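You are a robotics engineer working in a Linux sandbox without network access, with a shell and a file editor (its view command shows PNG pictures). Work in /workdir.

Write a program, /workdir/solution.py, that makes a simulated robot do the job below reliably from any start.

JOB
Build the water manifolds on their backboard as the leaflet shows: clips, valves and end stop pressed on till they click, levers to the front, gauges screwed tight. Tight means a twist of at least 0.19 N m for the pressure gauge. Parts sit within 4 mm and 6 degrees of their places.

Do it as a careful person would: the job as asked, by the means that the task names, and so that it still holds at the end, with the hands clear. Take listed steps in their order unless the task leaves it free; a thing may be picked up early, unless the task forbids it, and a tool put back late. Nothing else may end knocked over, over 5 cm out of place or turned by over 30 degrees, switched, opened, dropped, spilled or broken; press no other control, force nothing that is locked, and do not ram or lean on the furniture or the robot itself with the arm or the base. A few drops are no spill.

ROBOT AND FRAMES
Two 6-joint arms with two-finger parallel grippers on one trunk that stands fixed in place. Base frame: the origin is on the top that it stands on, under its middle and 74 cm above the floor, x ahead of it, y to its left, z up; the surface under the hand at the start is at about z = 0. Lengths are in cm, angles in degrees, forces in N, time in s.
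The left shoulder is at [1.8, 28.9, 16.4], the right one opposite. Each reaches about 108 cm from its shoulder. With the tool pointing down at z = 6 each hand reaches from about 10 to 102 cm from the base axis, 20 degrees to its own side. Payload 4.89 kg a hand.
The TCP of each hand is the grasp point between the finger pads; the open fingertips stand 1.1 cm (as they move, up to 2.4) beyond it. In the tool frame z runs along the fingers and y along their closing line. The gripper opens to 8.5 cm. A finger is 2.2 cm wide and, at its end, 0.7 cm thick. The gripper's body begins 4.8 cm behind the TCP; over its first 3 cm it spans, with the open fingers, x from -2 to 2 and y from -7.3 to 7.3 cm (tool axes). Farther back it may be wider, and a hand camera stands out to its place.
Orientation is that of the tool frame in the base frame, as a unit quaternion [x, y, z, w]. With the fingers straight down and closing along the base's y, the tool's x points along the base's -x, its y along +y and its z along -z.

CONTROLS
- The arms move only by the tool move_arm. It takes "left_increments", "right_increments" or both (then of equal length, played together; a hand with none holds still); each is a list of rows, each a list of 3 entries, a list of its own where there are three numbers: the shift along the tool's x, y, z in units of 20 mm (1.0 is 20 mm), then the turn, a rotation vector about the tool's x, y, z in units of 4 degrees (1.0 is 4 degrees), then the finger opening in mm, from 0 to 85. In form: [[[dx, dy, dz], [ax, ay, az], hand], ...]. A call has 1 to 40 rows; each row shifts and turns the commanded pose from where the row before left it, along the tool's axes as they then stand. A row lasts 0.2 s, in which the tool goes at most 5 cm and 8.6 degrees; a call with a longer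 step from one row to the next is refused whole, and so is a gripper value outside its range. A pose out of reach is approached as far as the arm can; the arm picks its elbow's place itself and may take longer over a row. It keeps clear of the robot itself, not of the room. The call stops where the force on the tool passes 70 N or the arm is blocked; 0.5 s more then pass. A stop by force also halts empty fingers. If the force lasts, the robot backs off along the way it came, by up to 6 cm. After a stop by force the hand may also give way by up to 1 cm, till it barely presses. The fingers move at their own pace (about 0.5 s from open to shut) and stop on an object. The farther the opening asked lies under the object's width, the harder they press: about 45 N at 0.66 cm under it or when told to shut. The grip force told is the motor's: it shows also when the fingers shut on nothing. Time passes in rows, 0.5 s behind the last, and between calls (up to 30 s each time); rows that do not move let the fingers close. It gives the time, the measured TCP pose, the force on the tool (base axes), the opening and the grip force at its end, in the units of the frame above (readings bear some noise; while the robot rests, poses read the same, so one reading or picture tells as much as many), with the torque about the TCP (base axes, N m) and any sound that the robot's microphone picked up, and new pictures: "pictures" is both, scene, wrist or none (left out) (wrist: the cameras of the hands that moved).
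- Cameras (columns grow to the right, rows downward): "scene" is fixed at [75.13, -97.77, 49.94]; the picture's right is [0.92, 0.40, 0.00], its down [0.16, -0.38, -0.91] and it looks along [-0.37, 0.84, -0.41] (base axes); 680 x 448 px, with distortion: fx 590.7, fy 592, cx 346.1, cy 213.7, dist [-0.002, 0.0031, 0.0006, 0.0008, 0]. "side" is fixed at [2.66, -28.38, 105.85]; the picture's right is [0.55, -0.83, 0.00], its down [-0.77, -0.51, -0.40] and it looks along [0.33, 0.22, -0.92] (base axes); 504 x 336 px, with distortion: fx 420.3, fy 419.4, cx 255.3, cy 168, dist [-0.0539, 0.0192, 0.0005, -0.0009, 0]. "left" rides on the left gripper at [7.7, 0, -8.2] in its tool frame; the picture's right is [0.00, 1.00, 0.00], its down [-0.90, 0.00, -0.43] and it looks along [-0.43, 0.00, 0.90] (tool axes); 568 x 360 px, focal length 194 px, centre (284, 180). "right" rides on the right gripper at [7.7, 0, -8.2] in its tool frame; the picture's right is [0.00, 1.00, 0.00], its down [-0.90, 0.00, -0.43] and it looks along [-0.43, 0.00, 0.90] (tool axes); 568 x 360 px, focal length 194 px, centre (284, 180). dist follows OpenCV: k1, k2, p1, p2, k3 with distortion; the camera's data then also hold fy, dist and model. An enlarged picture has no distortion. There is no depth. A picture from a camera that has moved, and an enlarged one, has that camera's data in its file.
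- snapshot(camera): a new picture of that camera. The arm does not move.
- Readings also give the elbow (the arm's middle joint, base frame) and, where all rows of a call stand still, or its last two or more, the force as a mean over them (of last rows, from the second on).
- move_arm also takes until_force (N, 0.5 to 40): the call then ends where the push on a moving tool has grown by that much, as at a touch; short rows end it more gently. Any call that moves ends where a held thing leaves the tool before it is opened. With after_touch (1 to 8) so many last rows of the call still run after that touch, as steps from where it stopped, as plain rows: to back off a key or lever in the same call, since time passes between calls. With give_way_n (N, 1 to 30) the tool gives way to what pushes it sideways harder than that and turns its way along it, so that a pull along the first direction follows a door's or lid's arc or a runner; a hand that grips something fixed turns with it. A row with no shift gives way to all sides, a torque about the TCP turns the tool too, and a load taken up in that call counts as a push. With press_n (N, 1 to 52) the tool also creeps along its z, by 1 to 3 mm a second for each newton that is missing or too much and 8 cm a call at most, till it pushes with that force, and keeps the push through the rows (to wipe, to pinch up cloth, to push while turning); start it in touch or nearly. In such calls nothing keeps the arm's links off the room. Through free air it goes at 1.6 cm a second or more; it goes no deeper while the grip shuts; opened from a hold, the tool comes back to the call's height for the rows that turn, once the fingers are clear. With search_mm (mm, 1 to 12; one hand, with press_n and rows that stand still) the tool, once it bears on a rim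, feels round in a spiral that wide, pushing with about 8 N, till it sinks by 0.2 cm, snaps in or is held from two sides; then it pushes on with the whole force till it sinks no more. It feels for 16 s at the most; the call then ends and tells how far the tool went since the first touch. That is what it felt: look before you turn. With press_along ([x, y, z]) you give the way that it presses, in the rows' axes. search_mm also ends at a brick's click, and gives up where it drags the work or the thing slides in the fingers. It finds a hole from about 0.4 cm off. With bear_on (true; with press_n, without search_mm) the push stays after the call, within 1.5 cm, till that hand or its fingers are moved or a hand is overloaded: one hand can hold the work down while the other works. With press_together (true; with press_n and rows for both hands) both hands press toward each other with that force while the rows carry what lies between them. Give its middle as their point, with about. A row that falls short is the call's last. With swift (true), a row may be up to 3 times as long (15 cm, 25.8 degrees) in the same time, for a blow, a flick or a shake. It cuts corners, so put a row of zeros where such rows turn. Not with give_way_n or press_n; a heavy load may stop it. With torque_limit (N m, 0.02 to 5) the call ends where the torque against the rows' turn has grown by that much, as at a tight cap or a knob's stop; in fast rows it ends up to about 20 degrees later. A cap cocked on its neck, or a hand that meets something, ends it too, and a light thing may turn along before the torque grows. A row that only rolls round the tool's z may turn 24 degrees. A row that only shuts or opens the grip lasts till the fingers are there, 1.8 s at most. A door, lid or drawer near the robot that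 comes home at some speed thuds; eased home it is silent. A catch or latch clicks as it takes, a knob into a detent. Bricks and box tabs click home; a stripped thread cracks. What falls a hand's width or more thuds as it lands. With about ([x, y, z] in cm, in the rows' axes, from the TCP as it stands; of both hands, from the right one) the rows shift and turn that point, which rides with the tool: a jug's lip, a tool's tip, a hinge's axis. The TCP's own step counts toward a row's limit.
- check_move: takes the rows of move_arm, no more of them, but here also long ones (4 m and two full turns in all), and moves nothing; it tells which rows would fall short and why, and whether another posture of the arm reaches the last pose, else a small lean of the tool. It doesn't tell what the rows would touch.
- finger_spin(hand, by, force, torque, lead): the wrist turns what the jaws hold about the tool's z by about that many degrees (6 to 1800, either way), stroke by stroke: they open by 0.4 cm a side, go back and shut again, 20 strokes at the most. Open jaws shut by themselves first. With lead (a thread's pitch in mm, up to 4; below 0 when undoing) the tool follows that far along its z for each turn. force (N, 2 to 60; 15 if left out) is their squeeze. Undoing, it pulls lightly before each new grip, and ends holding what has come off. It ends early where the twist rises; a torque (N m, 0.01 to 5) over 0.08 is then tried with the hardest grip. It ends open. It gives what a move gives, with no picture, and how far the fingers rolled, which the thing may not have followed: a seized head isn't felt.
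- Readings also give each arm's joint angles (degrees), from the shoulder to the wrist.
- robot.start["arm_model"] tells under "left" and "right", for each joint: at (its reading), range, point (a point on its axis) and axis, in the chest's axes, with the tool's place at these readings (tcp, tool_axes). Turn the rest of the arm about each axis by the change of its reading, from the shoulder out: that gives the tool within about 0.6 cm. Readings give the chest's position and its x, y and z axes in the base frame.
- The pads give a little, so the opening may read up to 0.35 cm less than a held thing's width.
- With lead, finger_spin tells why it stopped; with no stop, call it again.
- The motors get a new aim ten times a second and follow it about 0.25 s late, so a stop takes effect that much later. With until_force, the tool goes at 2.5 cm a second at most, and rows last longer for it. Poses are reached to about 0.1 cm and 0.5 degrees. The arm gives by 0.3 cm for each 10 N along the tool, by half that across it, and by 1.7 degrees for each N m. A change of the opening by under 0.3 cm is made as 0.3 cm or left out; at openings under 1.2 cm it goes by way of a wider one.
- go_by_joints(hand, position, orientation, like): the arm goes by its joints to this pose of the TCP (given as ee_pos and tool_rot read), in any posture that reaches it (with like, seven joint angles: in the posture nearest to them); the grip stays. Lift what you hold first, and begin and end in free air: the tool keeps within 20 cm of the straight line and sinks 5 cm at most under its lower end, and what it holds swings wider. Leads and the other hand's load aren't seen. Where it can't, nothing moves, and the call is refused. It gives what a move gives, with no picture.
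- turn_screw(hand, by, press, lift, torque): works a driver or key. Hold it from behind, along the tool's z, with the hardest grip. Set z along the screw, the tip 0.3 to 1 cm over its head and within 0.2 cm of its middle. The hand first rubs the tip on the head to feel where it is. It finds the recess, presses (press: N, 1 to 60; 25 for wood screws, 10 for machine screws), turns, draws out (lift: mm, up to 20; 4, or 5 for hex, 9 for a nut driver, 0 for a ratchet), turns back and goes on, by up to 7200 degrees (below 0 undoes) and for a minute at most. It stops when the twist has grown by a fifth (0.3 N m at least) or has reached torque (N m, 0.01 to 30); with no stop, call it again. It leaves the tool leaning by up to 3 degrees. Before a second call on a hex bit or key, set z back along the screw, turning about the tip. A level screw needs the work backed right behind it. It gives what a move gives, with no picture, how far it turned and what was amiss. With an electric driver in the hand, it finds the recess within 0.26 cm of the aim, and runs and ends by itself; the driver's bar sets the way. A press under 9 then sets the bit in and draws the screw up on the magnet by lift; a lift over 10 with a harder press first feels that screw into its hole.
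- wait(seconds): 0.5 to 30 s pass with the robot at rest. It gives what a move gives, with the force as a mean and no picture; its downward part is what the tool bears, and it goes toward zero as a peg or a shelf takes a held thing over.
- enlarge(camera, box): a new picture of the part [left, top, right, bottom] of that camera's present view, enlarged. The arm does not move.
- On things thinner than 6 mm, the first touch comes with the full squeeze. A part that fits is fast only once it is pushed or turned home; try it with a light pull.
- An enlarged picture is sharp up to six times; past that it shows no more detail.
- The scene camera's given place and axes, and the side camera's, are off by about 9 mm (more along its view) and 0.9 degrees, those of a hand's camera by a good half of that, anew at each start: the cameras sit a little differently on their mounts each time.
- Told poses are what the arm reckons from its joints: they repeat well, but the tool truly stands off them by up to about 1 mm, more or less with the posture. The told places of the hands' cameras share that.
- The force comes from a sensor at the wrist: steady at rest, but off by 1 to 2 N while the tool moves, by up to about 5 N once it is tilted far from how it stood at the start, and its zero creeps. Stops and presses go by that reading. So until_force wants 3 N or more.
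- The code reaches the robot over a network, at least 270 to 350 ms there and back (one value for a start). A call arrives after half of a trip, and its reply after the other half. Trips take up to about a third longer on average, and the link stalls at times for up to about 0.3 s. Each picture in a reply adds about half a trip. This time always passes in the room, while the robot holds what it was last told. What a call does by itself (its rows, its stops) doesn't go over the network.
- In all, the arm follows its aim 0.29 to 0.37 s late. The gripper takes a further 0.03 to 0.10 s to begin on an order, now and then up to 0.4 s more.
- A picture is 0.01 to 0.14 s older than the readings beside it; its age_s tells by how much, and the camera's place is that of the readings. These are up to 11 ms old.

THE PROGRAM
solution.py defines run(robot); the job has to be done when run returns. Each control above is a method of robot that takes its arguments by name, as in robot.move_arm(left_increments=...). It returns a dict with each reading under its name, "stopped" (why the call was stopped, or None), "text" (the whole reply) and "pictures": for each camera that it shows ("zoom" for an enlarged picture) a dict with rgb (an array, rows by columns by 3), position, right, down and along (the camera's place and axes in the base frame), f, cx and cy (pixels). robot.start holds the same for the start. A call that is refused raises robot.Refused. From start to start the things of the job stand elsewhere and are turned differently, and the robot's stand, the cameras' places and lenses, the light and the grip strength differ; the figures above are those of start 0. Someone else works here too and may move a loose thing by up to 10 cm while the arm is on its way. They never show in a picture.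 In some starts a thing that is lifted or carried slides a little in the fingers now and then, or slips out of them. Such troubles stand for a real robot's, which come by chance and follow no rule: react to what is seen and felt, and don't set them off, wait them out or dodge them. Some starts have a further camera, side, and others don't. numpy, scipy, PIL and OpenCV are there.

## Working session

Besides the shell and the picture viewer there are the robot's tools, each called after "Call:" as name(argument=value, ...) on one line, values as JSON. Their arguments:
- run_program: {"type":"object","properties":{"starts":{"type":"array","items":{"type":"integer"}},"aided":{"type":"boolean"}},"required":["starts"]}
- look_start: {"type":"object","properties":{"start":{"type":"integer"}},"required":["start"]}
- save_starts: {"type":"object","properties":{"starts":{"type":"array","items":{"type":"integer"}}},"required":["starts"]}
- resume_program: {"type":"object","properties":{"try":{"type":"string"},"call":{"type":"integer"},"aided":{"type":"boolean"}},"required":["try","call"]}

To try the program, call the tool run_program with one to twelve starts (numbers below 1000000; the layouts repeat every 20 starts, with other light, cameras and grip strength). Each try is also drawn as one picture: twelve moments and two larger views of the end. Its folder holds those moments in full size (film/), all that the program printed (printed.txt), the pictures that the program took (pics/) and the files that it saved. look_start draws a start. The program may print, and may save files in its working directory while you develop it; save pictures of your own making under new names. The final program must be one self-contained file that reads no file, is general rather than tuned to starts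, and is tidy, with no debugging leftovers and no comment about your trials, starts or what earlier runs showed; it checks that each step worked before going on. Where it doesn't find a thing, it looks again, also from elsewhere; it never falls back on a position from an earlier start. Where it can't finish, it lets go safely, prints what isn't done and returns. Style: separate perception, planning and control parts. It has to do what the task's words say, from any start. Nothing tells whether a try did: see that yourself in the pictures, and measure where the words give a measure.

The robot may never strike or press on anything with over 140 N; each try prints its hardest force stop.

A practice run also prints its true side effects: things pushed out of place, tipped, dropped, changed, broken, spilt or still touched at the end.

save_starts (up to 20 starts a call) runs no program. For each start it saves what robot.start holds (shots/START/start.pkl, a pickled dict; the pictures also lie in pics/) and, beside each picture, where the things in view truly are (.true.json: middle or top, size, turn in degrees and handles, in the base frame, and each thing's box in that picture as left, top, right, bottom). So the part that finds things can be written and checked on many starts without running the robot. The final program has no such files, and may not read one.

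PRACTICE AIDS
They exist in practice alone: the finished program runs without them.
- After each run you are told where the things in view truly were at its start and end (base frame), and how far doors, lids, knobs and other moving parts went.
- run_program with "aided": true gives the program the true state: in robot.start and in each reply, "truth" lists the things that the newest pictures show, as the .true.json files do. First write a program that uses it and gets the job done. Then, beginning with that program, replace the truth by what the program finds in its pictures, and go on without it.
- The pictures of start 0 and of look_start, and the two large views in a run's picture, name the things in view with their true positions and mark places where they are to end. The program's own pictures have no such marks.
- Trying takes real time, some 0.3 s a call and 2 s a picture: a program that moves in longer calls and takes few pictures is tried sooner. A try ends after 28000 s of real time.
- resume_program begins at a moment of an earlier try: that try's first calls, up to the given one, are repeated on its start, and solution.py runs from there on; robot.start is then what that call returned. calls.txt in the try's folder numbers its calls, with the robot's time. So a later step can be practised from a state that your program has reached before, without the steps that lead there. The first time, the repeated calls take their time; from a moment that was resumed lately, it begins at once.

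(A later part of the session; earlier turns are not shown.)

Call:
run_program(starts=[4,2], aided=true)

```text
start 4: the program ran to its end; ended at 110 s after 69 calls; force stops 0; side effects: none; picture: runs/031_start4/film.png
truly, at the start (base frame, cm): hot manifold middle [29.2, -16.4, 2.8], turned -45.0 degrees; cold manifold middle [17.2, -17.0, 2.8], turned -45.0 degrees; saddle clip middle [45.4, -34.0, 1.1], turned -70.0 degrees; saddle clip middle [59.0, -34.3, 1.1], turned -63.0 degrees; ball valve middle [10.9, 11.8, 6.0], turned -51.0 degrees; ball valve middle [19.4, 10.9, 6.0], turned -51.0 degrees; ball valve middle [20.2, 19.4, 6.0], turned -51.0 degrees; ball valve middle [14.8, 7.1, 6.0], turned -51.0 degrees; ball valve middle [24.0, 14.8, 6.0], turned -51.0 degrees; end stop middle [15.9, 15.9, 3.3], turned -51.0 degrees; pressure gauge middle [48.5, -43.4, 2.1], turned -15.0 degrees; pressure gauge middle [64.0, -48.1, 2.1], turned 33.0 degrees; manifold leaflet middle [54.0, 2.2, 13.3], turned -49.0 degrees; valve block middle [17.8, 13.5, 1.4], turned -51.0 degrees
truly, at the end (base frame, cm): hot manifold middle [29.2, -16.4, 2.8], turned -45.0 degrees; cold manifold middle [17.2, -17.0, 2.8], turned -45.0 degrees; saddle clip middle [45.4, -34.0, 1.1], turned -70.0 degrees; saddle clip middle [59.0, -34.3, 1.1], turned -63.0 degrees; ball valve middle [10.9, 11.8, 6.0], turned -51.0 degrees; ball valve middle [19.4, 10.9, 6.0], turned -51.0 degrees; ball valve middle [20.2, 19.4, 6.0], turned -51.0 degrees; ball valve middle [14.8, 7.1, 6.0], turned -51.0 degrees; ball valve middle [24.0, 14.8, 6.0], turned -51.0 degrees; end stop middle [15.9, 15.9, 3.3], turned -51.0 degrees; pressure gauge middle [48.5,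 -43.4, 2.1], turned -15.0 degrees; pressure gauge middle [64.0, -48.1, 2.1], turned 33.0 degrees; manifold leaflet middle [54.0, 2.2, 13.3], turned -49.0 degrees; valve block middle [17.8, 13.5, 1.4], turned -51.0 degrees
solution.py:777: RuntimeWarning: overflow encountered in matmul
  mount, board.pose = mount @ pose(step[:3], spin(step[3:6])), twisted(board.pose, step[6:]) @ board.pose
solution.py:61: RuntimeWarning: invalid value encountered in matmul
  return np.asarray(points, float) @ frame[:3, :3].T + frame[:3, 3]
solution.py:57: RuntimeWarning: invalid value encountered in matmul
  return pose(-frame[:3, :3].T @ frame[:3, 3], frame[:3, :3].T)
solution.py:61: RuntimeWarning: overflow encountered in matmul
  return np.asarray(points, float) @ frame[:3, :3].T + frame[:3, 3]
cpu 9s views 16

start 2: the program ran to its end; ended at 118 s after 70 calls; force stops 0; side effects: none; picture: runs/031_start2/film.png
truly, at the start (base frame, cm): hot manifold middle [28.7, 19.8, 2.8], turned -133.0 degrees; cold manifold middle [20.6, 26.5, 2.8], turned -146.0 degrees; saddle clip middle [20.4, -8.8, 1.1], turned -126.0 degrees; saddle clip middle [26.4, -7.0, 1.1], turned -138.0 degrees; ball valve middle [55.7, 46.7, 6.0], turned -164.0 degrees; ball valve middle [51.6, 39.2, 6.0], turned -164.0 degrees; ball valve middle [59.1, 35.1, 6.0], turned -164.0 degrees; ball valve middle [47.5, 44.7, 2.9], turned 173.0 degrees; ball valve middle [53.3, 33.5, 6.0], turned -164.0 degrees; end stop middle [57.5, 40.5, 3.3], turned -164.0 degrees; pressure gauge middle [-0.8, -10.9, 2.1], turned -168.0 degrees; pressure gauge middle [6.2, -14.9, 2.1], turned -135.0 degrees; manifold leaflet middle [56.6, 2.2, 13.3], turned -134.0 degrees; valve block middle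 [54.6, 39.6, 1.4], turned -164.0 degrees
truly, at the end (base frame, cm): hot manifold middle [28.7, 19.8, 2.8], turned -133.0 degrees; cold manifold middle [20.6, 26.5, 2.8], turned -146.0 degrees; saddle clip middle [20.4, -8.8, 1.1], turned -126.0 degrees; saddle clip middle [26.4, -7.0, 1.1], turned -138.0 degrees; ball valve middle [55.7, 46.7, 6.0], turned -164.0 degrees; ball valve middle [51.6, 39.2, 6.0], turned -164.0 degrees; ball valve middle [59.1, 35.1, 6.0], turned -164.0 degrees; ball valve middle [47.5, 44.7, 2.9], turned 173.0 degrees; ball valve middle [53.3, 33.5, 6.0], turned -164.0 degrees; end stop middle [57.5, 40.5, 3.3], turned -164.0 degrees; pressure gauge middle [-0.8, -10.9, 2.1], turned -168.0 degrees; pressure gauge middle [6.2, -14.9, 2.1], turned -135.0 degrees; manifold leaflet middle [56.6, 2.2, 13.3], turned -134.0 degrees; valve block middle [54.6, 39.6, 1.4], turned -164.0 degrees
solution.py:57: RuntimeWarning: overflow encountered in matmul
  return pose(-frame[:3, :3].T @ frame[:3, 3], frame[:3, :3].T)
solution.py:122: RuntimeWarning: invalid value encountered in matmul
  facing = self.planes[:, :3] @ eye + self.planes[:, 3] > 0
  tmp = np.multiply(a2, b1, out=...)
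  multiply(a2, b0, out=cp1)
  multiply(a0, b2, out=tmp)
  multiply(a0, b1, out=cp2)
  cp2 -= tmp
solution.py:65: RuntimeWarning: invalid value encountered in divide
  return vectors / np.maximum(np.linalg.norm(vectors, axis=-1, keepdims=True), 1e-9)
cpu 9s views 16
```

```bash
cd /workdir && wc -l dev/src/*.py dev/wrap.py && cat dev/src/00_head.py dev/src/10_models.py
```

```text
   201 dev/src/00_head.py
   211 dev/src/10_models.py
   478 dev/src/20_perception.py
   488 dev/src/30_planning.py
   286 dev/src/40_control.py
   498 dev/src/50_job.py
   106 dev/wrap.py
  2268 total
"""Builds the water manifold set on its backboard, in the order that the leaflet gives.

Parts of this file:
  geometry    poses and convex solids
  models      the shapes of the kit, the gripper and the fixed surroundings
  perception  finding things in the hand cameras' pictures and measuring their poses
  planning    arm kinematics, clearances, and the choice of grasps, views and paths
  control     the robot's calls, wrapped as moves, grips and presses
  job         the steps of the leaflet, each checked before the next

Lengths are in cm, angles in degrees, forces in N.  A pose is a 4 x 4 matrix in the base frame.
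"""
import itertools
from dataclasses import dataclass, field
from functools import cached_property, lru_cache

import cv2
import numpy as np
from scipy.spatial import ConvexHull, cKDTree
from scipy.spatial.distance import cdist
from scipy.spatial.transform import Rotation


# ======================================================================================
# Geometry
# ======================================================================================

X, Y, Z = np.eye(3)


def pose(position=(0, 0, 0), rotation=None):
    result = np.eye(4)
    result[:3, 3] = position
    if rotation is not None:
        result[:3, :3] = rotation
    return result


def shift(x=0.0, y=0.0, z=0.0):
    return pose((x, y, z))


def spin(vector):
    """The rotation matrix of a rotation vector in degrees."""
    return cv2.Rodrigues(np.radians(np.asarray(vector, float)))[0]


def turn(axis, angle):
    return pose(rotation=spin(axis * angle))


def rotation_vector(rotation):
    return Rotation.from_matrix(rotation).as_rotvec(degrees=True)


def inverse(frame):
    return pose(-frame[:3, :3].T @ frame[:3, 3], frame[:3, :3].T)


def apply(frame, points):
    return np.asarray(points, float) @ frame[:3, :3].T + frame[:3, 3]


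def unit(vectors):
    return vectors / np.maximum(np.linalg.norm(vectors, axis=-1, keepdims=True), 1e-9)


def heading(vector):
    return np.degrees(np.arctan2(vector[1], vector[0]))


def wrap(angle):
    return (angle + 180.0) % 360.0 - 180.0


def angle_between(a, b):
    return np.degrees(np.arccos(np.clip(unit(a) @ unit(b), -1.0, 1.0)))


def distance(a, b):
    """The distance between the origins of two poses."""
    return np.linalg.norm(a[:3, 3] - b[:3, 3])


def downward(position, yaw, pitch=0.0):
    """A tool pose with the fingers down and the camera's side toward the heading yaw."""
    return pose(position) @ turn(Z, yaw) @ turn(X, 180.0) @ turn(Y, pitch)


class Solid:
    """A convex piece of one material."""

    def __init__(self, material, points):
        points = np.asarray(points, float)
        hull = ConvexHull(points)
        self.material = material
        self.corners, self.triangles = points[hull.vertices], points[hull.simplices]
        self.planes, face = np.unique(hull.equations.round(5) + 0.0, axis=0, return_inverse=True)
        edges = np.array([(*np.delete(hull.simplices[i], k), face[i], face[j])
                          for i, neighbours in enumerate(hull.neighbors)
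                          for k, j in enumerate(neighbours) if i < j and face[i] != face[j]])
        self.edge_ends, self.edge_faces = points[edges[:, :2]], edges[:, 2:]
        self.low, self.high = self.corners.min(0), self.corners.max(0)
        self.centre = (self.low + self.high) / 2
        self.radius = np.linalg.norm(self.corners - self.centre, axis=1).max()

    def hit(self, eye, rays):
        """How far each unit ray goes from the eye till it enters the solid."""
        depth = np.full(len(rays), np.inf)
        offset = self.centre - eye
        near = np.flatnonzero(offset @ offset - (rays @ offset) ** 2 < self.radius ** 2)
        if len(near):
            slope = rays[near] @ self.planes[:, :3].T + 1e-12
            reach = -(self.planes[:, :3] @ eye + self.planes[:, 3]) / slope
            enter = np.where(slope < 0, reach, -np.inf).max(1)
            leave = np.where(slope > 0, reach, np.inf).min(1)
            depth[near] = np.where((enter < leave) & (enter > 0), enter, np.inf)
        return depth

    def outline(self, eye, spacing):
        """Points on the silhouette as seen from the eye, with their outward normals."""
        facing = self.planes[:, :3] @ eye + self.planes[:, 3] > 0
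        ends = self.edge_ends[facing[self.edge_faces[:, 0]] != facing[self.edge_faces[:, 1]]]
        start, along = ends[:, 0], ends[:, 1] - ends[:, 0]
        normals = unit(np.cross(along, start - eye))
        normals *= np.sign(np.sum(normals * (start - self.centre), axis=1))[:, None]
        lengths = np.linalg.norm(np.cross(along, unit(start - eye)), axis=1)
        total = np.cumsum(lengths)
        marks = np.arange(spacing / 2, total[-1] if len(total) else 0, spacing)
        edge = np.searchsorted(total, marks)
        share = (total[edge] - marks) / lengths[edge]
        return start[edge] + share[:, None] * along[edge], normals[edge]


def box(material, xs, ys, zs, bevel=0.0):
    corners = np.array(list(itertools.product(xs, ys, zs)), float)
    if bevel:
        inward = bevel * np.sign(corners.mean(0) - corners)
        steps = np.vstack([1 - np.eye(3), 0.3 + 0.7 * np.eye(3)])
        corners = np.vstack([corners + inward * step for step in steps])
    return Solid(material, corners)


def lathe(material, profile, frame=np.eye(4), sides=20):
    """A body of revolution about the frame's z, from (radius, height) pairs."""
    angles = (np.arange(sides) + 0.5) * 2 * np.pi / sides
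    rings = [(r * np.cos(a), r * np.sin(a), z) for r, z in profile for a in angles]
    return Solid(material, apply(frame, rings))


@lru_cache(maxsize=None)
def corners(shape):
    return np.vstack([solid.corners for solid in shape])


@lru_cache(maxsize=None)
def bounds(shape):
    """The middle and the radius of a ball round a shape, which is a tuple of solids."""
    points = corners(shape)
    centre = (points.min(0) + points.max(0)) / 2
    return centre, np.linalg.norm(points - centre, axis=1).max()


def cast(bodies, eye, rays):
    """The first solid of the (shape, pose) bodies that each ray meets: depth and material."""
    depth = np.full(len(rays), np.inf)
    material = np.full(len(rays), "", dtype="U8")
    for shape, frame in bodies:
        centre, radius = bounds(shape)
        offset = apply(frame, centre) - eye
        if not np.any(offset @ offset - (rays @ offset) ** 2 < radius ** 2):
            continue
        local_eye, local_rays = apply(inverse(frame), eye), rays @ frame[:3, :3]
        for solid in shape:
            reach = solid.hit(local_eye, local_rays)
            nearer = reach < depth
            depth[nearer], material[nearer] = reach[nearer], solid.material
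    return depth, material


@lru_cache(maxsize=None)
def skin(shape):
    """Points spread over the surface of a shape, more closely on small pieces."""
    points = [corners(shape)]
    for solid in shape:
        spacing = np.clip(np.median(solid.high - solid.low) / 14, 0.4, 1.5)
        for a, b, c in solid.triangles:
            count = int(np.ceil(max(map(np.linalg.norm, (a - b, b - c, c - a))) / spacing))
            s, t = np.triu_indices(count + 1)
            spread = a + np.outer(s, b - a) / count + np.outer(count - t, c - a) / count
            points.append(spread[np.unique((spread / spacing).round(), axis=0, return_index=True)[1]])
    points = np.vstack(points)
    return points[np.unique((points / 0.3).round(), axis=0, return_index=True)[1]]


@lru_cache(maxsize=None)
def core(shape, depth=0.35):
    """Points that lie about this deep under the surface of a shape."""
    halves = [(solid, (solid.high - solid.low) / 2) for solid in shape]
    return np.vstack([solid.centre + (skin((solid,)) - solid.centre) * (1 - depth / half)
                      for solid, half in halves if half.min() > depth])


# ======================================================================================
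# Models
# ======================================================================================

SLAB = 1.8                                   # thickness of the backboard and of the valve block
SADDLE_Y = {"red": 4.25, "blue": -4.25}      # the board's +y is its back, the inlets point to -x
SADDLE_X, SADDLE_Z, CLIP_Z = 13.5, 2.9, 6.0
STUB_X, PORT_X = (-9.0, -4.0, 1.0), 8.3
STUB_SEAT, PORT_SEAT = 3.6, 3.6              # above the manifold's underside
PEGS = tuple(itertools.product((-3.0, 3.0), (-6.0, 0.0, 6.0)))
OPEN_X = 5.0                                 # where a hand has most room between the two manifolds
WALL_Y = 36.0                                # the back of the bench, behind the board's middle
ANY_YAW = tuple(range(0, 360, 15))


@dataclass(frozen=True)
class Grip:
    """How a part is held from above to be mounted."""
    tips: tuple          # where the middle between the fingertips lies in the part's frame
    yaws: tuple          # the headings that the camera's side of the hand may take in that frame
    width: float


@dataclass(frozen=True, eq=False)
class Kind:
    """A sort of thing: its shape, how it shows in a picture, how it rests and how it is held."""
    name: str
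    shape: tuple
    anchor: tuple                # a point in a piece that is seen from above, and its colours
    grain: float                 # the step of the search for it
    rests: tuple = (np.eye(4),)  # its poses at rest on a level top, upright first
    tumbles: tuple = ()          # the ways in which it may be turned when it has fallen on other things
    round: bool = False
    grips: tuple = ()            # the best first
    handles: tuple = ()          # points about which it can be pinched however it lies; the last is for tight places
    girth: float = 0.0           # how far it may stand out from a handle to either finger


@dataclass(eq=False)
class Thing:
    kind: Kind
    pose: np.ndarray
    score: float = 1.0

    @property
    def body(self):
        return self.kind.shape, self.pose

    @property
    def centre(self):
        return apply(self.pose, bounds(self.kind.shape)[0])

    @property
    def radius(self):
        return bounds(self.kind.shape)[1]

    @property
    def lean(self):
        return angle_between(self.pose[:3, 2], Z)


def depth_in(thing, points):
    """How deep each point lies in a thing; below zero it is outside."""
    local = apply(inverse(thing.pose), points)
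    return np.max([-(local @ solid.planes[:, :3].T + solid.planes[:, 3]).max(1) for solid in thing.kind.shape], axis=0)


def resting(shape, *turns):
    """The poses in which the shape, turned in these ways, just touches the plane z = 0."""
    return tuple(shift(z=-apply(way, corners(shape))[:, 2].min()) @ way for way in (np.eye(4), *turns))


def tumbling(tilt_axis, tilts, roll_axis=Z, rolls=(0,)):
    return tuple(turn(tilt_axis, tilt) @ turn(roll_axis, roll) for tilt in tilts for roll in rolls)


def board_kind():
    shape = [box("wood", (-19, 19), (-8.5, 8.5), (0, SLAB)),
             box("blue", (-3.5, 3.5), (-8.2, -6.4), (SLAB, SLAB + 0.02)),
             box("red", (-3.5, 3.5), (6.4, 8.2), (SLAB, SLAB + 0.02))]
    for x in (-SADDLE_X, SADDLE_X):
        xs = (x - 1, x + 1)
        shape += [box("black", xs, (-7.4, 7.4), (SLAB, 3.2)), box("black", xs, (-2.75, 2.75), (3.2, 4.43))]
        for side in (-1, 1):
            section = ((5.7, 3.2), (5.7, 5.5), (6.0, 5.95), (7.4, 5.95), (7.4, 3.2))
            shape += [Solid("black", [(end, side * y, z) for end in xs for y, z in section]),
                      lathe("black", ((0.43, 5.95), (0.43, 7.0), (0.3, 7.2)), shift(x, side * 6.55), 10)]
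    return Kind("backboard", tuple(shape), ((0, -7.3, SLAB), ("blue",)), 0.6)


def manifold_kind(name, colour):
    inlet = shift(z=1.7) @ turn(Y, -90)
    shape = [box("white", (-14.6, 14.6), (-1.4, 1.4), (0.3, 3.1), 0.1),
             box(colour, (-16.3, -14.6), (-1.7, 1.7), (0, 3.4), 0.3),
             box(colour, (14.6, 16.3), (-1.7, 1.7), (0, 3.4), 0.3),
             box(colour, (-11, 11), (-1.42, -1.4), (1.2, 2.2)),
             box(colour, (2.9, 6.3), (-0.8, 0.8), (3.1, 3.12)),
             lathe("brass", ((1.35, 16.3), (1.35, 17.2)), inlet, 6),
             lathe("brass", ((1.05, 17.2), (1.05, 18.6)), inlet, 12),
             lathe("brass", ((1.17, 3.1), (1.17, 3.5)), shift(PORT_X), 6),
             lathe("brass", ((0.57, 3.5), (0.57, 4.85)), shift(PORT_X), 12)]
    for x in STUB_X:
        shape += [lathe("brass", ((1.17, 3.1), (1.17, 3.55)), shift(x), 6),
                  lathe("copper", ((0.8, 3.55), (0.8, 5.3), (0.68, 5.5)), shift(x), 14)]
    shape = tuple(shape)
    return Kind(name, shape, ((15.45, 0, 1.7), (colour,)), 0.5, resting(shape, turn(X, 90), turn(X, -90)),
                tumbling(Y, (0, -8, 8), X, range(0, 360, 30)),
                grips=tuple(Grip((-1.5, 0, z), (0, 180), 2.8) for z in (1.0, 2.1)),
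                handles=((-1.5, 0, 1.7), (1.0, 0, 4.8), (-4.0, 0, 4.8), (-6.5, 0, 1.7), (3.8, 0, 1.7)), girth=1.9)


def clip_kind():
    shape = (box("white", (-1, 1), (-7.4, 7.4), (0, 0.8)),
             box("white", (-0.69, 0.69), (-2.45, 2.45), (0.8, 2.2), 0.1),
             *(lathe("black", ((0.46, -0.01), (0.46, 0.81)), shift(y=y), 12) for y in (-6.55, 6.55)))
    return Kind("clip", shape, ((0, 0, 0.8), ("white",)), 0.4, resting(shape, turn(Y, 90), turn(Y, 180)),
                tumbling(X, (0, -12, 12, -26, 26), Y, range(0, 360, 45)),
                grips=(Grip((0, 0, 0.92), (90, -90), 1.35), Grip((0, 0, 0.92), (0, 180), 4.9)),
                handles=((0, 0, 1.8), *((0, y, 0.4) for y in (4, -4, 6.4, -6.4, 0))), girth=2.6)


def valve_kind(colour):
    shape = (lathe("brass", ((1.24, 0), (1.24, 5.7), (1.05, 6.0))),
             lathe(colour, ((0.79, 6.0), (0.79, 8.3), (0.72, 8.4))),
             lathe("black", ((0.58, 8.4), (0.58, 8.41)), sides=14),
             lathe("brass", ((0.5, 1.1), (0.5, 1.77)), shift(z=3.1) @ turn(X, 90), 8),
             box(colour, (-0.62, 0.62), (-2.12, -1.77), (2.5, 7.05), 0.06))
    lying = [turn(X, 90) @ turn(Z, roll) for roll in (72, -72)]
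    return Kind(colour + " valve", shape, ((0, 0, 7.4), (colour,)), 0.3, resting(shape, *lying),
                (np.eye(4), *tumbling(X, (25, 50, 70, 90, 110, 130), Z, range(0, 360, 45))),
                grips=(Grip((0, 0, 6.1), (-90,), 1.55), Grip((0, 0, 6.1), (90,), 1.55)),
                handles=tuple((0, 0, z) for z in (4.0, 3.4, 4.6, 5.2, 1.1, 8.3)), girth=2.4)


def stop_kind():
    shape = (lathe("brass", ((1.24, 0), (1.24, 2.85), (1.12, 3.0))),
             lathe("black", ((0.85, -0.01), (0.85, 0)), sides=14))
    return Kind("end stop", shape, ((0, 0, 1.5), ("brass",)), 0.35, resting(shape, turn(X, 90), turn(X, 180)),
                tumbling(X, range(0, 181, 20)), round=True,
                grips=tuple(Grip((0, 0, z), ANY_YAW, 2.5) for z in (1.0, 2.0)),
                handles=((0, 0, 1.5),), girth=2.0)


def gauge_kind():
    shape = (lathe("brass", ((1.25, 0), (1.25, 1.3)), sides=12),
             lathe("brass", ((0.8, 1.3), (0.8, 2.1)), sides=12),
             lathe("black", ((2.2, 2.1), (2.2, 4.0)), sides=28),
             lathe("white", ((2.23, 4.0), (2.23, 4.25)), sides=28))
    return Kind("gauge", shape, ((0, 0, 3.6), ("white", "black")), 0.4,
                resting(shape, turn(X, 90), turn(X, 66), turn(X, 180)), tumbling(X, range(0, 181, 20)),
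                round=True, grips=(Grip((0, 0, 2.6), ANY_YAW, 4.4),),
                handles=((0, 0, 3.1), (0, 0, 2.1), (0, 0, 0.7)), girth=3.1)


def block_kind():
    shape = (box("wood", (-6.25, 6.25), (-9, 9), (0, SLAB)),
             *(lathe("peg", ((0.62, SLAB), (0.62, 2.8)), shift(x, y), 10) for x, y in PEGS))
    return Kind("valve block", shape, ((0, 0, SLAB), ()), 0.5)


def leaflet_kind():
    sections = {"white": ((-9.65, 0), (5.0, 26.5), (5.1, 26.4), (-9.5, 0)),
                "card": ((-9.4, 0), (5.1, 26.2), (5.2, 26.2), (9.65, 0))}
    shape = tuple(Solid(material, [(x, y, z) for x in (-21, 21) for y, z in section])
                  for material, section in sections.items())
    return Kind("leaflet", shape, ((0, -4.1, 10), ("white",)), 1.5)


BOARD, BLOCK, LEAFLET = board_kind(), block_kind(), leaflet_kind()
MANIFOLD = {"red": manifold_kind("hot manifold", "red"), "blue": manifold_kind("cold manifold", "blue")}
VALVE = {colour: valve_kind(colour) for colour in ("red", "blue")}
CLIP, STOP, GAUGE = clip_kind(), stop_kind(), gauge_kind()
KIT = {MANIFOLD["red"]: 1, MANIFOLD["blue"]: 1, VALVE["red"]: 2, VALVE["blue"]: 3, CLIP: 2, GAUGE: 2, STOP: 1}

TRUNK = (lathe("robot", ((5.2, 0), (5.2, 9))), box("robot", (-12, 7.5), (-3.0, 3.0), (8.5, 12)),
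         box("robot", (-14, 2.6), (-2.6, 2.6), (12, 70)),
         *(lathe("robot", ((8.0, 0), (6.5, 10), (6.5, 24)), shift(6, y)) for y in (-42, 42)))
JOINT = (lathe("robot", ((4.5, -7.5), (8.0, -3.5), (8.0, 3.5), (4.5, 7.5)), sides=8),)


def tip_reach(opening):
    """How far the fingertips stand beyond the TCP: they swing on links as the gripper shuts."""
    return np.sqrt(5.715 ** 2 - (opening / 2 - 0.55) ** 2) - 3.255


def finger_boxes(opening):
    """The pads, their backs and the links as (xs, ys, zs) spans in the tool frame."""
    gap, tip = opening / 2, tip_reach(opening)
    finger = ((1.1, 0.7, 3.75, 0.0), (0.8, 1.3, 4.4, 0.5), (1.4, 3.4, 7.5, 4.3))
    return [((-x, x), sorted((side * gap, side * (gap + y))), (tip - back, tip - front))
            for side in (-1, 1) for x, y, back, front in finger]


def palm_box(opening):
    half = max(6.3, opening / 2 + 3.4)
    return (-2, 2), (-half, half), (-10, -4.8)


def hand_boxes(opening, camera):
    """Boxes round the whole hand with its wrist, its plug and its camera."""
    return np.array([*finger_boxes(opening), palm_box(opening), ((-4, 4), (-4, 4), (-30, -9.7)),
                     ((-5.5, 0), (-1.8, 1.8), (-13, -8.0)),
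                     ((0, camera[0] + 2.4), (-1.5, 1.5), (-14, camera[2] + 0.3))])


@lru_cache(maxsize=None)
def gripper_shape(opening):
    """What a hand's camera sees of its own gripper."""
    return tuple(box("gripper", *spans) for spans in (*finger_boxes(opening), palm_box(opening)))
```

```bash
cd /workdir && cat dev/src/20_perception.py
```

```text
# ======================================================================================
# Perception
# ======================================================================================

COLOURS = ("red", "blue", "brass", "copper", "white", "black")
FLAT = (2.0, 2.0, 0, 0, 0, 15.0)             # how far a fit may stray: x, y, z, and turns about them
UPRIGHT = (1.0, 1.0, 1.0, 0, 0, 15.0)
IN_HAND = (0.5, 0.05, 0.5, 0.5, 6.0, 6.0)
LOOSE = (2.0, 2.0, 1.5, 10.0, 10.0, 15.0)
PLAIN, SURE, DOUBTFUL = 0.65, 0.5, 0.35      # scores at which a thing is settled, believed and given up


def ramp(values, low, high):
    return np.clip((values - low) / (high - low), 0, 1)


def colour_index(materials):
    """For each material its colour map; the last map is blank, for those without one."""
    return np.array([COLOURS.index(m) if m in COLOURS else len(COLOURS) for m in materials], int)


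def camera_pose(picture):
    axes = np.column_stack([picture["right"], picture["down"], picture["along"]])
    return pose(picture["position"], Rotation.from_matrix(axes).as_matrix())


class View:
    """A picture of a hand's camera, with the place from which it was taken."""

    def __init__(self, picture, tool, opening, mount, joints):
        self.rgb, self.focal = picture["rgb"], picture["f"]
        self.middle = np.array([picture["cx"], picture["cy"]]) - 0.5
        self.tool = tool
        self.set_mount(mount)
        self.robot = [(gripper_shape(round(max(opening, 0.0), 1)), tool), (TRUNK, np.eye(4)),
                      *((JOINT, pose(joint)) for joint in joints[self.contains(self.project(joints), -200)])]

    def set_mount(self, mount):
        self.camera = self.tool @ mount
        self.eye = self.camera[:3, 3]

    @cached_property
    def tones(self):
        return cv2.GaussianBlur(np.sqrt(self.rgb.astype(np.float32) / 255), (0, 0), 0.8)

    @cached_property
    def colours(self):
        """For each pixel, how much it looks like each of the COLOURS."""
        red, green, blue = cv2.split(cv2.GaussianBlur(self.rgb.astype(np.float32), (0, 0), 0.7))
        total = red + green + blue + 20
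        u, v, light = (red - green) / total, (green - blue) / total, total / 3
        chroma = np.hypot(u, v)
        brass = ramp(v - 0.35 * u, 0.08, 0.12)
        return np.dstack([ramp(u - v, 0.09, 0.2), ramp(-u - v, 0.06, 0.16), brass,
                          ramp(u, 0.11, 0.16) * ramp(v, 0.05, 0.08) * (1 - brass),
                          ramp(light / 4000 - chroma, -0.04, 0.0) * ramp(light, 65, 100),
                          ramp(-light, -90, -55) * ramp(-chroma, -0.13, -0.06), 0 * u])

    def project(self, points):
        local = (points - self.eye) @ self.camera[:3, :3]
        return local[..., :2] / np.maximum(local[..., 2:], 0.1) * self.focal + self.middle

    def rays(self, pixels):
        slopes = (pixels - self.middle) / self.focal
        return unit(np.column_stack([slopes, np.ones(len(slopes))])) @ self.camera[:3, :3].T

    def pixel_size(self, point):
        return max((point - self.eye) @ self.camera[:3, 2], 1.0) / self.focal

    def contains(self, pixels, margin=3):
        height, width = self.rgb.shape[:2]
        return np.all((pixels > margin) & (pixels < (width - 1 - margin, height - 1 - margin)), axis=-1)

    def colour_at(self, points, index):
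        height, width = self.rgb.shape[:2]
        pixels = np.clip(self.project(points) + 0.5, 0, (width - 1, height - 1)).astype(int)
        return self.colours[pixels[..., 1], pixels[..., 0], index]

    def cover(self, bodies):
        """The pixels that these bodies take up."""
        mask = np.zeros(self.rgb.shape[:2], np.uint8)
        for shape, frame in bodies:
            for solid in shape:
                points = apply(frame, solid.corners)
                if np.all((points - self.eye) @ self.camera[:3, 2] > 0.1):
                    cv2.fillConvexPoly(mask, cv2.convexHull(self.project(points).round().astype(np.int32)), 1)
        return cv2.dilate(mask, np.ones((5, 5)))


@dataclass
class Outline:
    """Points where a piece of a shape stands against something of another material."""
    points: np.ndarray
    normals: np.ndarray
    inner: np.ndarray
    outer: np.ndarray

    def __getitem__(self, keep):
        return Outline(self.points[keep], self.normals[keep], self.inner[keep], self.outer[keep])

    def __len__(self):
        return len(self.points)


def own_outline(shape, eye, spacing, inset):
    """The outline that an eye sees of a shape standing alone, all in the shape's frame."""
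    pieces = [solid.outline(eye, spacing) for solid in shape]
    points, normals = (np.vstack(part) for part in zip(*pieces))
    materials = np.repeat([solid.material for solid in shape], [len(piece[0]) for piece in pieces])
    reach = np.linalg.norm(points - eye, axis=1)
    probes = np.vstack([points - inset * normals, points + inset * normals])
    depth, met = (result.reshape(2, -1) for result in cast([(shape, np.eye(4))], eye, unit(probes - eye)))
    keep = (met[0] == materials) & (met[1] != materials) & np.all(depth > reach - 0.3 - 6 * inset, axis=0)
    return Outline(points, normals, colour_index(materials), colour_index(met[1]))[keep]


def seen_outline(view, thing, others):
    """The part of a thing's outline that a view shows, with its shares of the whole and of the unhidden part."""
    size = view.pixel_size(thing.centre)
    spacing = max(3 * size, thing.radius / 40)
    own = own_outline(thing.kind.shape, apply(inverse(thing.pose), view.eye), spacing, max(1.2 * size, 0.06))
    line = Outline(apply(thing.pose, own.points), own.normals @ thing.pose[:3, :3].T, own.inner, own.outer)
    line = line[view.contains(view.project(line.points))]
    offsets = line.points + 2 * size * line.normals - view.eye
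    depth, behind = cast([*view.robot, *(other.body for other in others)], view.eye, unit(offsets))
    blends = (colour_index(behind) == line.inner) & (line.inner < len(COLOURS)) & (line.outer == len(COLOURS))
    unhidden = depth > np.linalg.norm(offsets, axis=1) - 0.4
    line = line[unhidden & ~blends]
    return line, len(line) / max(len(own), 1), len(line) / max(unhidden.sum(), 1)


def edge_offsets(view, line, reach):
    """For each outline point, by how many pixels the picture's edge lies outward of it (nan: none)."""
    pixels = view.project(line.points)
    across = unit(view.project(line.points + 0.01 * line.normals) - pixels)
    steps = np.arange(-reach - 3, reach + 4)
    probes = (pixels[:, None] + across[:, None] * steps[:, None]).astype(np.float32)
    tones = cv2.remap(view.tones, probes[..., 0], probes[..., 1], cv2.INTER_LINEAR, borderMode=cv2.BORDER_REPLICATE)
    slope = np.linalg.norm(tones[:, 3:-1] - tones[:, 1:-3], axis=2)
    columns, rows = np.clip(probes + 0.5, 0, np.array(view.rgb.shape[1::-1]) - 1).astype(int).transpose(2, 0, 1)
    colour = view.colours[rows, columns, line.inner[:, None]]
    fading = np.clip(colour[:, :-6] - colour[:, 6:], -0.3, 1.0)
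    peak = (slope[:, 1:-1] >= slope[:, 2:]) & (slope[:, 1:-1] >= slope[:, :-2]) & (slope[:, 1:-1] > 0.015)
    merit = peak * np.minimum(slope[:, 1:-1], 0.1) * (0.35 + fading) * np.exp(-(steps[3:-3] / reach) ** 2)
    best, each = merit.argmax(1), np.arange(len(line))
    before, top, after = (slope[each, best + k] for k in range(3))
    offsets = steps[3:-3][best] + np.clip(0.5 * (before - after) / (before - 2 * top + after - 1e-9), -0.5, 0.5)
    return np.where(merit.max(1) > 0, offsets, np.nan), across


def edge_misfits(view, thing, others, reach):
    """Outline points, their misfits in units of the expected scatter, and how a shift would cut those."""
    line = seen_outline(view, thing, others)[0]
    if not len(line):
        return np.zeros((0, 3)), np.zeros(0), np.zeros((0, 3))
    size = view.pixel_size(thing.centre)
    reach = int(np.clip(reach / size, 2, 40))
    offsets, across = edge_offsets(view, line, reach)
    local = (line.points - view.eye) @ view.camera[:3, :3]
    pull = np.column_stack([across, -np.sum(across * local[:, :2], axis=1) / local[:, 2]])
    pull = (pull * view.focal / local[:, 2:]) @ view.camera[:3, :3].T
    found, scatter = np.isfinite(offsets), max(0.7, reach / 3)
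    return line.points[found], offsets[found] / scatter, pull[found] / scatter


def twist_columns(points, pull, frame):
    """How the misfits answer to shifts along, and turns about, the axes of a frame."""
    moments = np.radians(np.cross(points - frame[:3, 3], pull))
    return np.hstack([pull @ frame[:3, :3], moments @ frame[:3, :3]])


def twisted(frame, twist):
    """The motion in the base frame that a twist in the given frame stands for."""
    return frame @ pose(twist[:3], spin(twist[3:])) @ inverse(frame)


def robust_step(columns, misfits, strayed, spread):
    """The least-squares step that discounts outliers and keeps the whole change within its spread."""
    spread = np.maximum(spread, 1e-5)
    step = np.zeros(len(spread))
    for scale in (3.0, 1.5, 1.0, 1.0, 1.0):
        weighted = columns.T * (0.25 / (1 + ((misfits - columns @ step) / scale) ** 2))
        step = np.linalg.solve(weighted @ columns + np.diag(spread ** -2.0), weighted @ misfits - strayed / spread ** 2)
    return step


def fit(views, thing, others, spread=FLAT, reaches=(0.6, 0.35, 0.2, 0.12), axes=np.eye(3)):
    """A copy of the thing, moved till its outline lies on the edges in the views, with its score."""
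    thing, strayed = Thing(thing.kind, thing.pose), np.zeros(6)
    for reach in reaches:
        points, misfits, pull = map(np.concatenate, zip(*(edge_misfits(v, thing, others, reach) for v in views)))
        frame = pose(thing.centre, axes)
        step = robust_step(twist_columns(points, pull, frame), misfits, strayed, np.array(spread))
        thing.pose, strayed = twisted(frame, step) @ thing.pose, strayed + step
    thing.score = agreement(views, thing, others)[0]
    return thing


def balance(index):
    """Weights for outline points that give the small patches of a colour a fair say."""
    weights = (index < len(COLOURS)) / np.sqrt(np.bincount(index)[index])
    return weights / max(weights.sum(), 1e-9)


def agreement(views, thing, others):
    """How well the views bear out a thing's colours and edges (0 to 1), and how much of it they show."""
    scores, shares = [], []
    for view in views:
        line, share, distinct = seen_outline(view, thing, others)
        if len(line) < 8:
            continue
        size = view.pixel_size(thing.centre)
        offsets, _ = edge_offsets(view, line, int(max(3, 0.25 / size)))
        sharp = np.mean(np.abs(offsets) < max(1.2, 0.08 / size))
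        inset = max(2 * size, 0.15) * line.normals
        contrast = view.colour_at(line.points - inset, line.inner) - view.colour_at(line.points + inset, line.inner)
        tinted = np.any(line.inner < len(COLOURS))
        score = np.sqrt(sharp * max(contrast @ balance(line.inner), 0.0)) if tinted else sharp
        score *= ramp(distinct, 0.3, 0.75)
        telling = np.isin(line.inner, colour_index(thing.kind.anchor[1]))
        scores.append(score * ramp(contrast[telling].mean(), -0.1, 0.3) if telling.sum() > 5 else score)
        shares.append(share)
    return (np.average(scores, weights=shares), max(shares)) if scores else (0.0, 0.0)


@lru_cache(maxsize=None)
def stencil(kind, bearing):
    """Probes inside and outside a kind's outline, as seen from one of a few rounded bearings."""
    centre, radius = bounds(kind.shape)
    eye = centre + (30 + radius) * unit(np.array(bearing) + (0.011, 0.007, 0.003))
    line = own_outline(kind.shape, eye, kind.grain / 2, kind.grain / 3)
    if not np.any(line.inner < len(COLOURS)):
        return np.zeros((64, 3)), np.zeros((64, 3)), np.full(64, len(COLOURS))
    chosen = np.random.default_rng(0).choice(len(line), 64, p=balance(line.inner))
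    points, step = line.points[chosen], kind.grain * line.normals[chosen]
    return points - step, points + step, line.inner[chosen]


def strange_pixels(view, kind, known):
    """The pixels that have the colour of a kind's anchor and aren't accounted for, and a step to sample them by."""
    step = max(kind.grain * view.focal / max(view.eye[2], 10.0), 1.0)
    colours = kind.anchor[1]
    accounted = [([solid for solid in thing.kind.shape if solid.material in colours or thing.kind is LEAFLET],
                  thing.pose) for thing in known]
    mask = (view.colours[..., colour_index(colours)].max(2) > 0.5) * (1 - view.cover([*view.robot, *accounted]))
    return cv2.morphologyEx(mask, cv2.MORPH_CLOSE, np.ones((int(4 * step) | 1,) * 2)) > 0, step


def anchor_places(view, kind, known, heights):
    """For each height, the points there that the view shows in the colour of a kind's anchor."""
    mask, step = strange_pixels(view, kind, known)
    grid = np.mgrid[0:mask.shape[1] - 1:step, 0:mask.shape[0] - 1:step].reshape(2, -1).T.round().astype(int)
    rays = view.rays(grid[mask[grid[:, 1], grid[:, 0]]])
    rays = rays[rays[:, 2] < -0.3]
    return [view.eye + rays * ((height - view.eye[2]) / rays[:, 2:]) for height in heights]


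def match(view, kind, way, origins, probes=slice(None)):
    """How well a view's colours follow the outline of a kind, turned this way, at each of these origins."""
    bearings = np.round(3 * unit(view.eye - origins - way @ bounds(kind.shape)[0]) @ way).astype(int)
    _, first, group = np.unique(bearings @ (1, 8, 64), return_index=True, return_inverse=True)
    stencils = [stencil(kind, tuple(bearing)) for bearing in bearings[first]]
    inside, outside, index = (np.array(part)[:, probes] for part in zip(*stencils))
    inner, outer = (view.colour_at(origins[:, None] + (side @ way.T)[group], index[group])
                    for side in (inside, outside))
    return np.mean(inner - outer, axis=1)


def proposals(views, kind, rest, places):
    """Scored poses that match the pictures: turned as in the rest, in any heading, the anchor at one of the places."""
    span = np.linalg.norm(apply(rest, corners(kind.shape))[:, :2] - apply(rest, kind.anchor[0])[:2], axis=1).max()
    turns = 1 if kind.round and abs(rest[2, 2]) > 0.99 else int(np.clip(4.5 * span / kind.grain, 30, 180))
    for yaw in np.arange(turns) * 360 / turns:
        way = spin(Z * yaw) @ rest[:3, :3]
        origins = places - way @ kind.anchor[0]
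        for probes, least in ((slice(12), 0.15), (slice(None), 0.25)):
            if len(origins):
                origins = origins[match(views[0], kind, way, origins, probes) > least]
        if len(origins):
            scores = np.mean([match(view, kind, way, origins) for view in views], axis=0)
            yield from ((scores[k], pose(origins[k], way)) for k in np.argsort(-scores)[:40])


def refine(views, kind, known, guesses, spread):
    """Fits the most promising of the (score, pose, sort) guesses that differ from each other; the best first."""
    tried, sightings = [], []
    for score, frame, sort in sorted(guesses, key=lambda guess: -guess[0]):
        guess = Thing(kind, frame)
        centre = guess.centre
        if any(np.linalg.norm(place - centre) < 3 and (sort == other_sort or other_score > score + 0.15)
               for other_score, other_sort, place in tried):
            continue
        tried.append((score, sort, centre))
        sighting = fit(views, guess, known, spread, np.array([1.8, 1.0, 0.55, 0.3]) * kind.grain)
        if agreement(views, sighting, known)[1] > 0.4:
            sightings.append(sighting)
        if len(tried) >= 20:
            break
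    return sorted(sightings, key=lambda thing: -thing.score)


def detect(views, kind, known, levels=(0.0,), wanted=lambda places, level: np.ones(len(places), bool)):
    """Sightings of a kind at rest on a level top in the first view, besides the known things; the best first."""
    sorts = list(itertools.product(levels, kind.rests))
    layers = anchor_places(views[0], kind, known, [level + apply(rest, kind.anchor[0])[2] for level, rest in sorts])
    guesses = [(score - 0.05 * (rest is not kind.rests[0]), frame, sort)
               for sort, ((level, rest), places) in enumerate(zip(sorts, layers))
               for score, frame in proposals(views, kind, rest, places[wanted(places, level)])]
    return refine(views, kind, known, guesses, FLAT)


def detect_tumbled(views, kind, known, wanted):
    """Sightings of a kind that lies anyhow, at the places where both views show its anchor's colour."""
    places = np.vstack(anchor_places(views[0], kind, known, np.arange(0.6, 15, 2 * kind.grain)))
    places = places[wanted(places) & views[1].contains(views[1].project(places))]
    columns, rows = views[1].project(places).round().astype(int).T
    places = places[strange_pixels(views[1], kind, known)[0][rows, columns]]
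    places = places[np.argsort(np.linalg.norm(views[1].project(places) - views[1].middle, axis=1))[:3000]]
    guesses = []
    for sort, way in enumerate(kind.tumbles):
        lowest = apply(way, kind.anchor[0])[2] - apply(way, corners(kind.shape))[:, 2].min()
        guesses += [(*guess, sort) for guess in proposals(views, kind, way, places[places[:, 2] > lowest - 1])]
    return refine(views, kind, known, guesses, LOOSE)


def measure(views, flat, others):
    """A thing's pose: as it was fitted flat on its top, unless the views say clearly that it is otherwise."""
    loose = fit(views, flat, others, LOOSE, (0.6, 0.6, 0.35, 0.2, 0.12))
    points = corners(flat.kind.shape)
    lifted = np.abs(apply(loose.pose, points) - apply(flat.pose, points))[:, 2].max()
    if flat.lean < 1:
        return loose if lifted > 0.6 and loose.score > flat.score + 0.06 else flat
    return loose if loose.score > flat.score else flat


def overlap(first, second):
    """The share of one thing that claims the same room as another."""
    if np.linalg.norm(first.centre - second.centre) > first.radius + second.radius:
        return 0.0
    return np.mean(depth_in(second, apply(first.pose, core(first.kind.shape))) > 0)


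def recognise_board(views, glimpse):
    """The board, if a closer view bears out a glimpse of it; it is judged freely, as the camera isn't calibrated."""
    board = max([fit(views, glimpse, []), *detect(views, BOARD, [])], key=lambda thing: thing.score)
    return board if fit(views, board, [], LOOSE, (1.0, 0.6, 0.35, 0.2, 0.12)).score > SURE + 0.05 else None


def adjust(views, board, others, mount):
    """A camera's place on its hand and the board's pose, both moved till the board's outline fits all the views."""
    spread, strayed = np.array([0.6, 0.6, 0.8, 0.8, 0.8, 0.8, *FLAT]), np.zeros(12)
    board = Thing(board.kind, board.pose)
    for reach in (1.6, 1.6, 1.2, 0.8, 0.8, 0.5, 0.3, 0.2, 0.15, 0.12):
        columns, misfits = [], []
        for view in views:
            view.set_mount(mount)
            points, misfit, pull = edge_misfits(view, board, others, reach)
            columns.append(np.hstack([-twist_columns(points, pull, view.camera),
                                      twist_columns(points, pull, board.pose)]))
            misfits.append(misfit)
        step = robust_step(np.vstack(columns), np.concatenate(misfits), strayed, spread)
        strayed += step
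        mount, board.pose = mount @ pose(step[:3], spin(step[3:6])), twisted(board.pose, step[6:]) @ board.pose
    for view in views:
        view.set_mount(mount)
    board.score = agreement(views, board, others)[0]
    return mount, board


def calibrate(views, guess, others, mount):
    """The camera's true place on its hand and the board's pose, sought from guesses all round a rough one."""
    for _ in range(2):
        starts = [guess.pose @ shift(x, y) for x, y in itertools.product((0, -1.4, 1.4), repeat=2)]
        true_mount, guess = max((adjust(views, Thing(BOARD, start), others, mount) for start in starts),
                                key=lambda result: result[1].score)
    return true_mount, guess


@dataclass
class Bench:
    """What is known to stand on the bench."""
    board: Thing = None
    leaflet: Thing = None
    block: Thing = None
    loose: list = field(default_factory=list)
    mounted: list = field(default_factory=list)
    footing: list = field(default_factory=list)      # places at which something has been seen to rest

    def things(self, *left_out):
        everything = (self.board, self.leaflet, self.block, *self.loose, *self.mounted)
        return [thing for thing in everything if thing is not None and thing not in left_out]

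    def lacking(self, kind):
        return KIT[kind] - sum(thing.kind is kind for thing in self.loose + self.mounted)

    def over_slab(self, points, margin=0.0):
        """Which points lie over the backboard or the valve block."""
        over = np.zeros(len(points), bool)
        for slab in (self.board, self.block):
            if slab is not None:
                local = np.abs(apply(inverse(slab.pose), points)[:, :2])
                over |= np.all(local < slab.kind.shape[0].high[:2] + margin, axis=1)
        return over

    def wall_gap(self, points):
        if self.board is None:
            return np.full(len(points), np.inf)
        return WALL_Y - apply(inverse(self.board.pose), points)[:, 1]

    def may_hold(self, places, level=None):
        """Where a thing can be: at all, or at rest on this level."""
        inside = (self.wall_gap(places) > 2) & (np.hypot(*places[:, :2].T) > 6) & (depth_in(self.leaflet, places) < -1)
        if level is None:
            return inside
        if level == 0:
            return inside & ~self.over_slab(places, -2.0)
        return inside & (self.over_slab(places, 5.0) | (self.block is None))

    def update(self, views, sought=None):
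        """Brings the loose things into line with a pair of views; the sought kind may lie in any way."""
        due = [thing for thing in self.loose if agreement(views, thing, self.things(thing))[1] > 0.5]
        again = [fit(views, thing, self.things(thing)) for thing in due]
        self.loose = [thing for thing in self.loose if thing not in due]
        self.admit(views, [thing for thing in again
                           if thing.kind is not STOP and (thing.kind is not sought or thing.lean < 5)], PLAIN)
        kinds = [kind for kind in KIT if sum(thing.kind is kind for thing in self.mounted) < KIT[kind]]
        tumbled = []
        if sought is not None and self.lacking(sought) > 0:
            tumbled = [Thing(sought, thing.pose, thing.score - 0.08)
                       for thing in detect_tumbled(views, sought, self.things(), self.may_hold)]
        for order in (views, views[::-1]):
            fresh = [thing for kind in kinds for thing in detect(order, kind, self.things(), (0.0, SLAB), self.may_hold)]
            self.admit(views, again + fresh + tumbled, SURE)
        self.admit(views, again, DOUBTFUL)
        self.update_block(views)

    def admit(self, views, sightings, least):
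        """Notes the sightings that earn this score, the best first, where nothing else is known to be."""
        def merit(thing):
            """The end stop comes late, as it looks much like the foot of a valve."""
            return thing.score - 0.08 * (thing.lean > 20) - 0.25 * (thing.kind is STOP)

        for sighting in sorted(sightings, key=merit, reverse=True):
            needed = least if self.lacking(sighting.kind) > 0 else PLAIN
            if sighting.score > needed - 0.15 and self.has_room(sighting):
                thing = measure(views, fit(views, sighting, self.things()), self.things())
                if thing.score > needed and self.has_room(thing) and agreement(views, thing, self.things())[1] > 0.35:
                    self.loose.append(thing)
                    self.footing.append(thing.centre[:2])

    def has_room(self, thing):
        """Whether a thing can be where it seems to be; hollow parts may stand over pins and stubs."""
        return (not any(overlap(thing, other) for other in self.loose)
                and all(overlap(thing, other) < 0.2 for other in (self.board, self.leaflet, *self.mounted))
                and apply(thing.pose, corners(thing.kind.shape))[:, 2].min() > -1.0)

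    def update_block(self, views):
        """The valve block is told by its edges and by the valves that stand on its pegs."""
        standing = [thing for thing in self.loose if thing.kind in VALVE.values() and thing.lean < 10
                    and abs(thing.pose[2, 3] - SLAB) < 0.5]
        others = self.things(self.block)
        if self.block is not None:
            score, share = agreement(views, fit(views, self.block, others), others)
            if share < 0.3 or score > SURE or not standing:
                return
        pegs = np.array([(x, y, SLAB) for x, y in PEGS])
        guesses = [shift(*valve.pose[:2, 3]) @ turn(Z, heading(valve.pose[:, 0])) @ shift(-x, -y)
                   for valve in standing[:3] for x, y in PEGS]
        blocks = [fit(views, Thing(BLOCK, guess), others, reaches=(0.9, 0.5, 0.3, 0.15)) for guess in guesses]

        def merit(block):
            taken = sum(np.linalg.norm(apply(block.pose, pegs) - v.pose[:3, 3], axis=1).min() < 0.6 for v in standing)
            return block.score + 0.1 * taken

        if blocks and max(blocks, key=merit).score > DOUBTFUL:
            self.block = max(blocks, key=merit)
```

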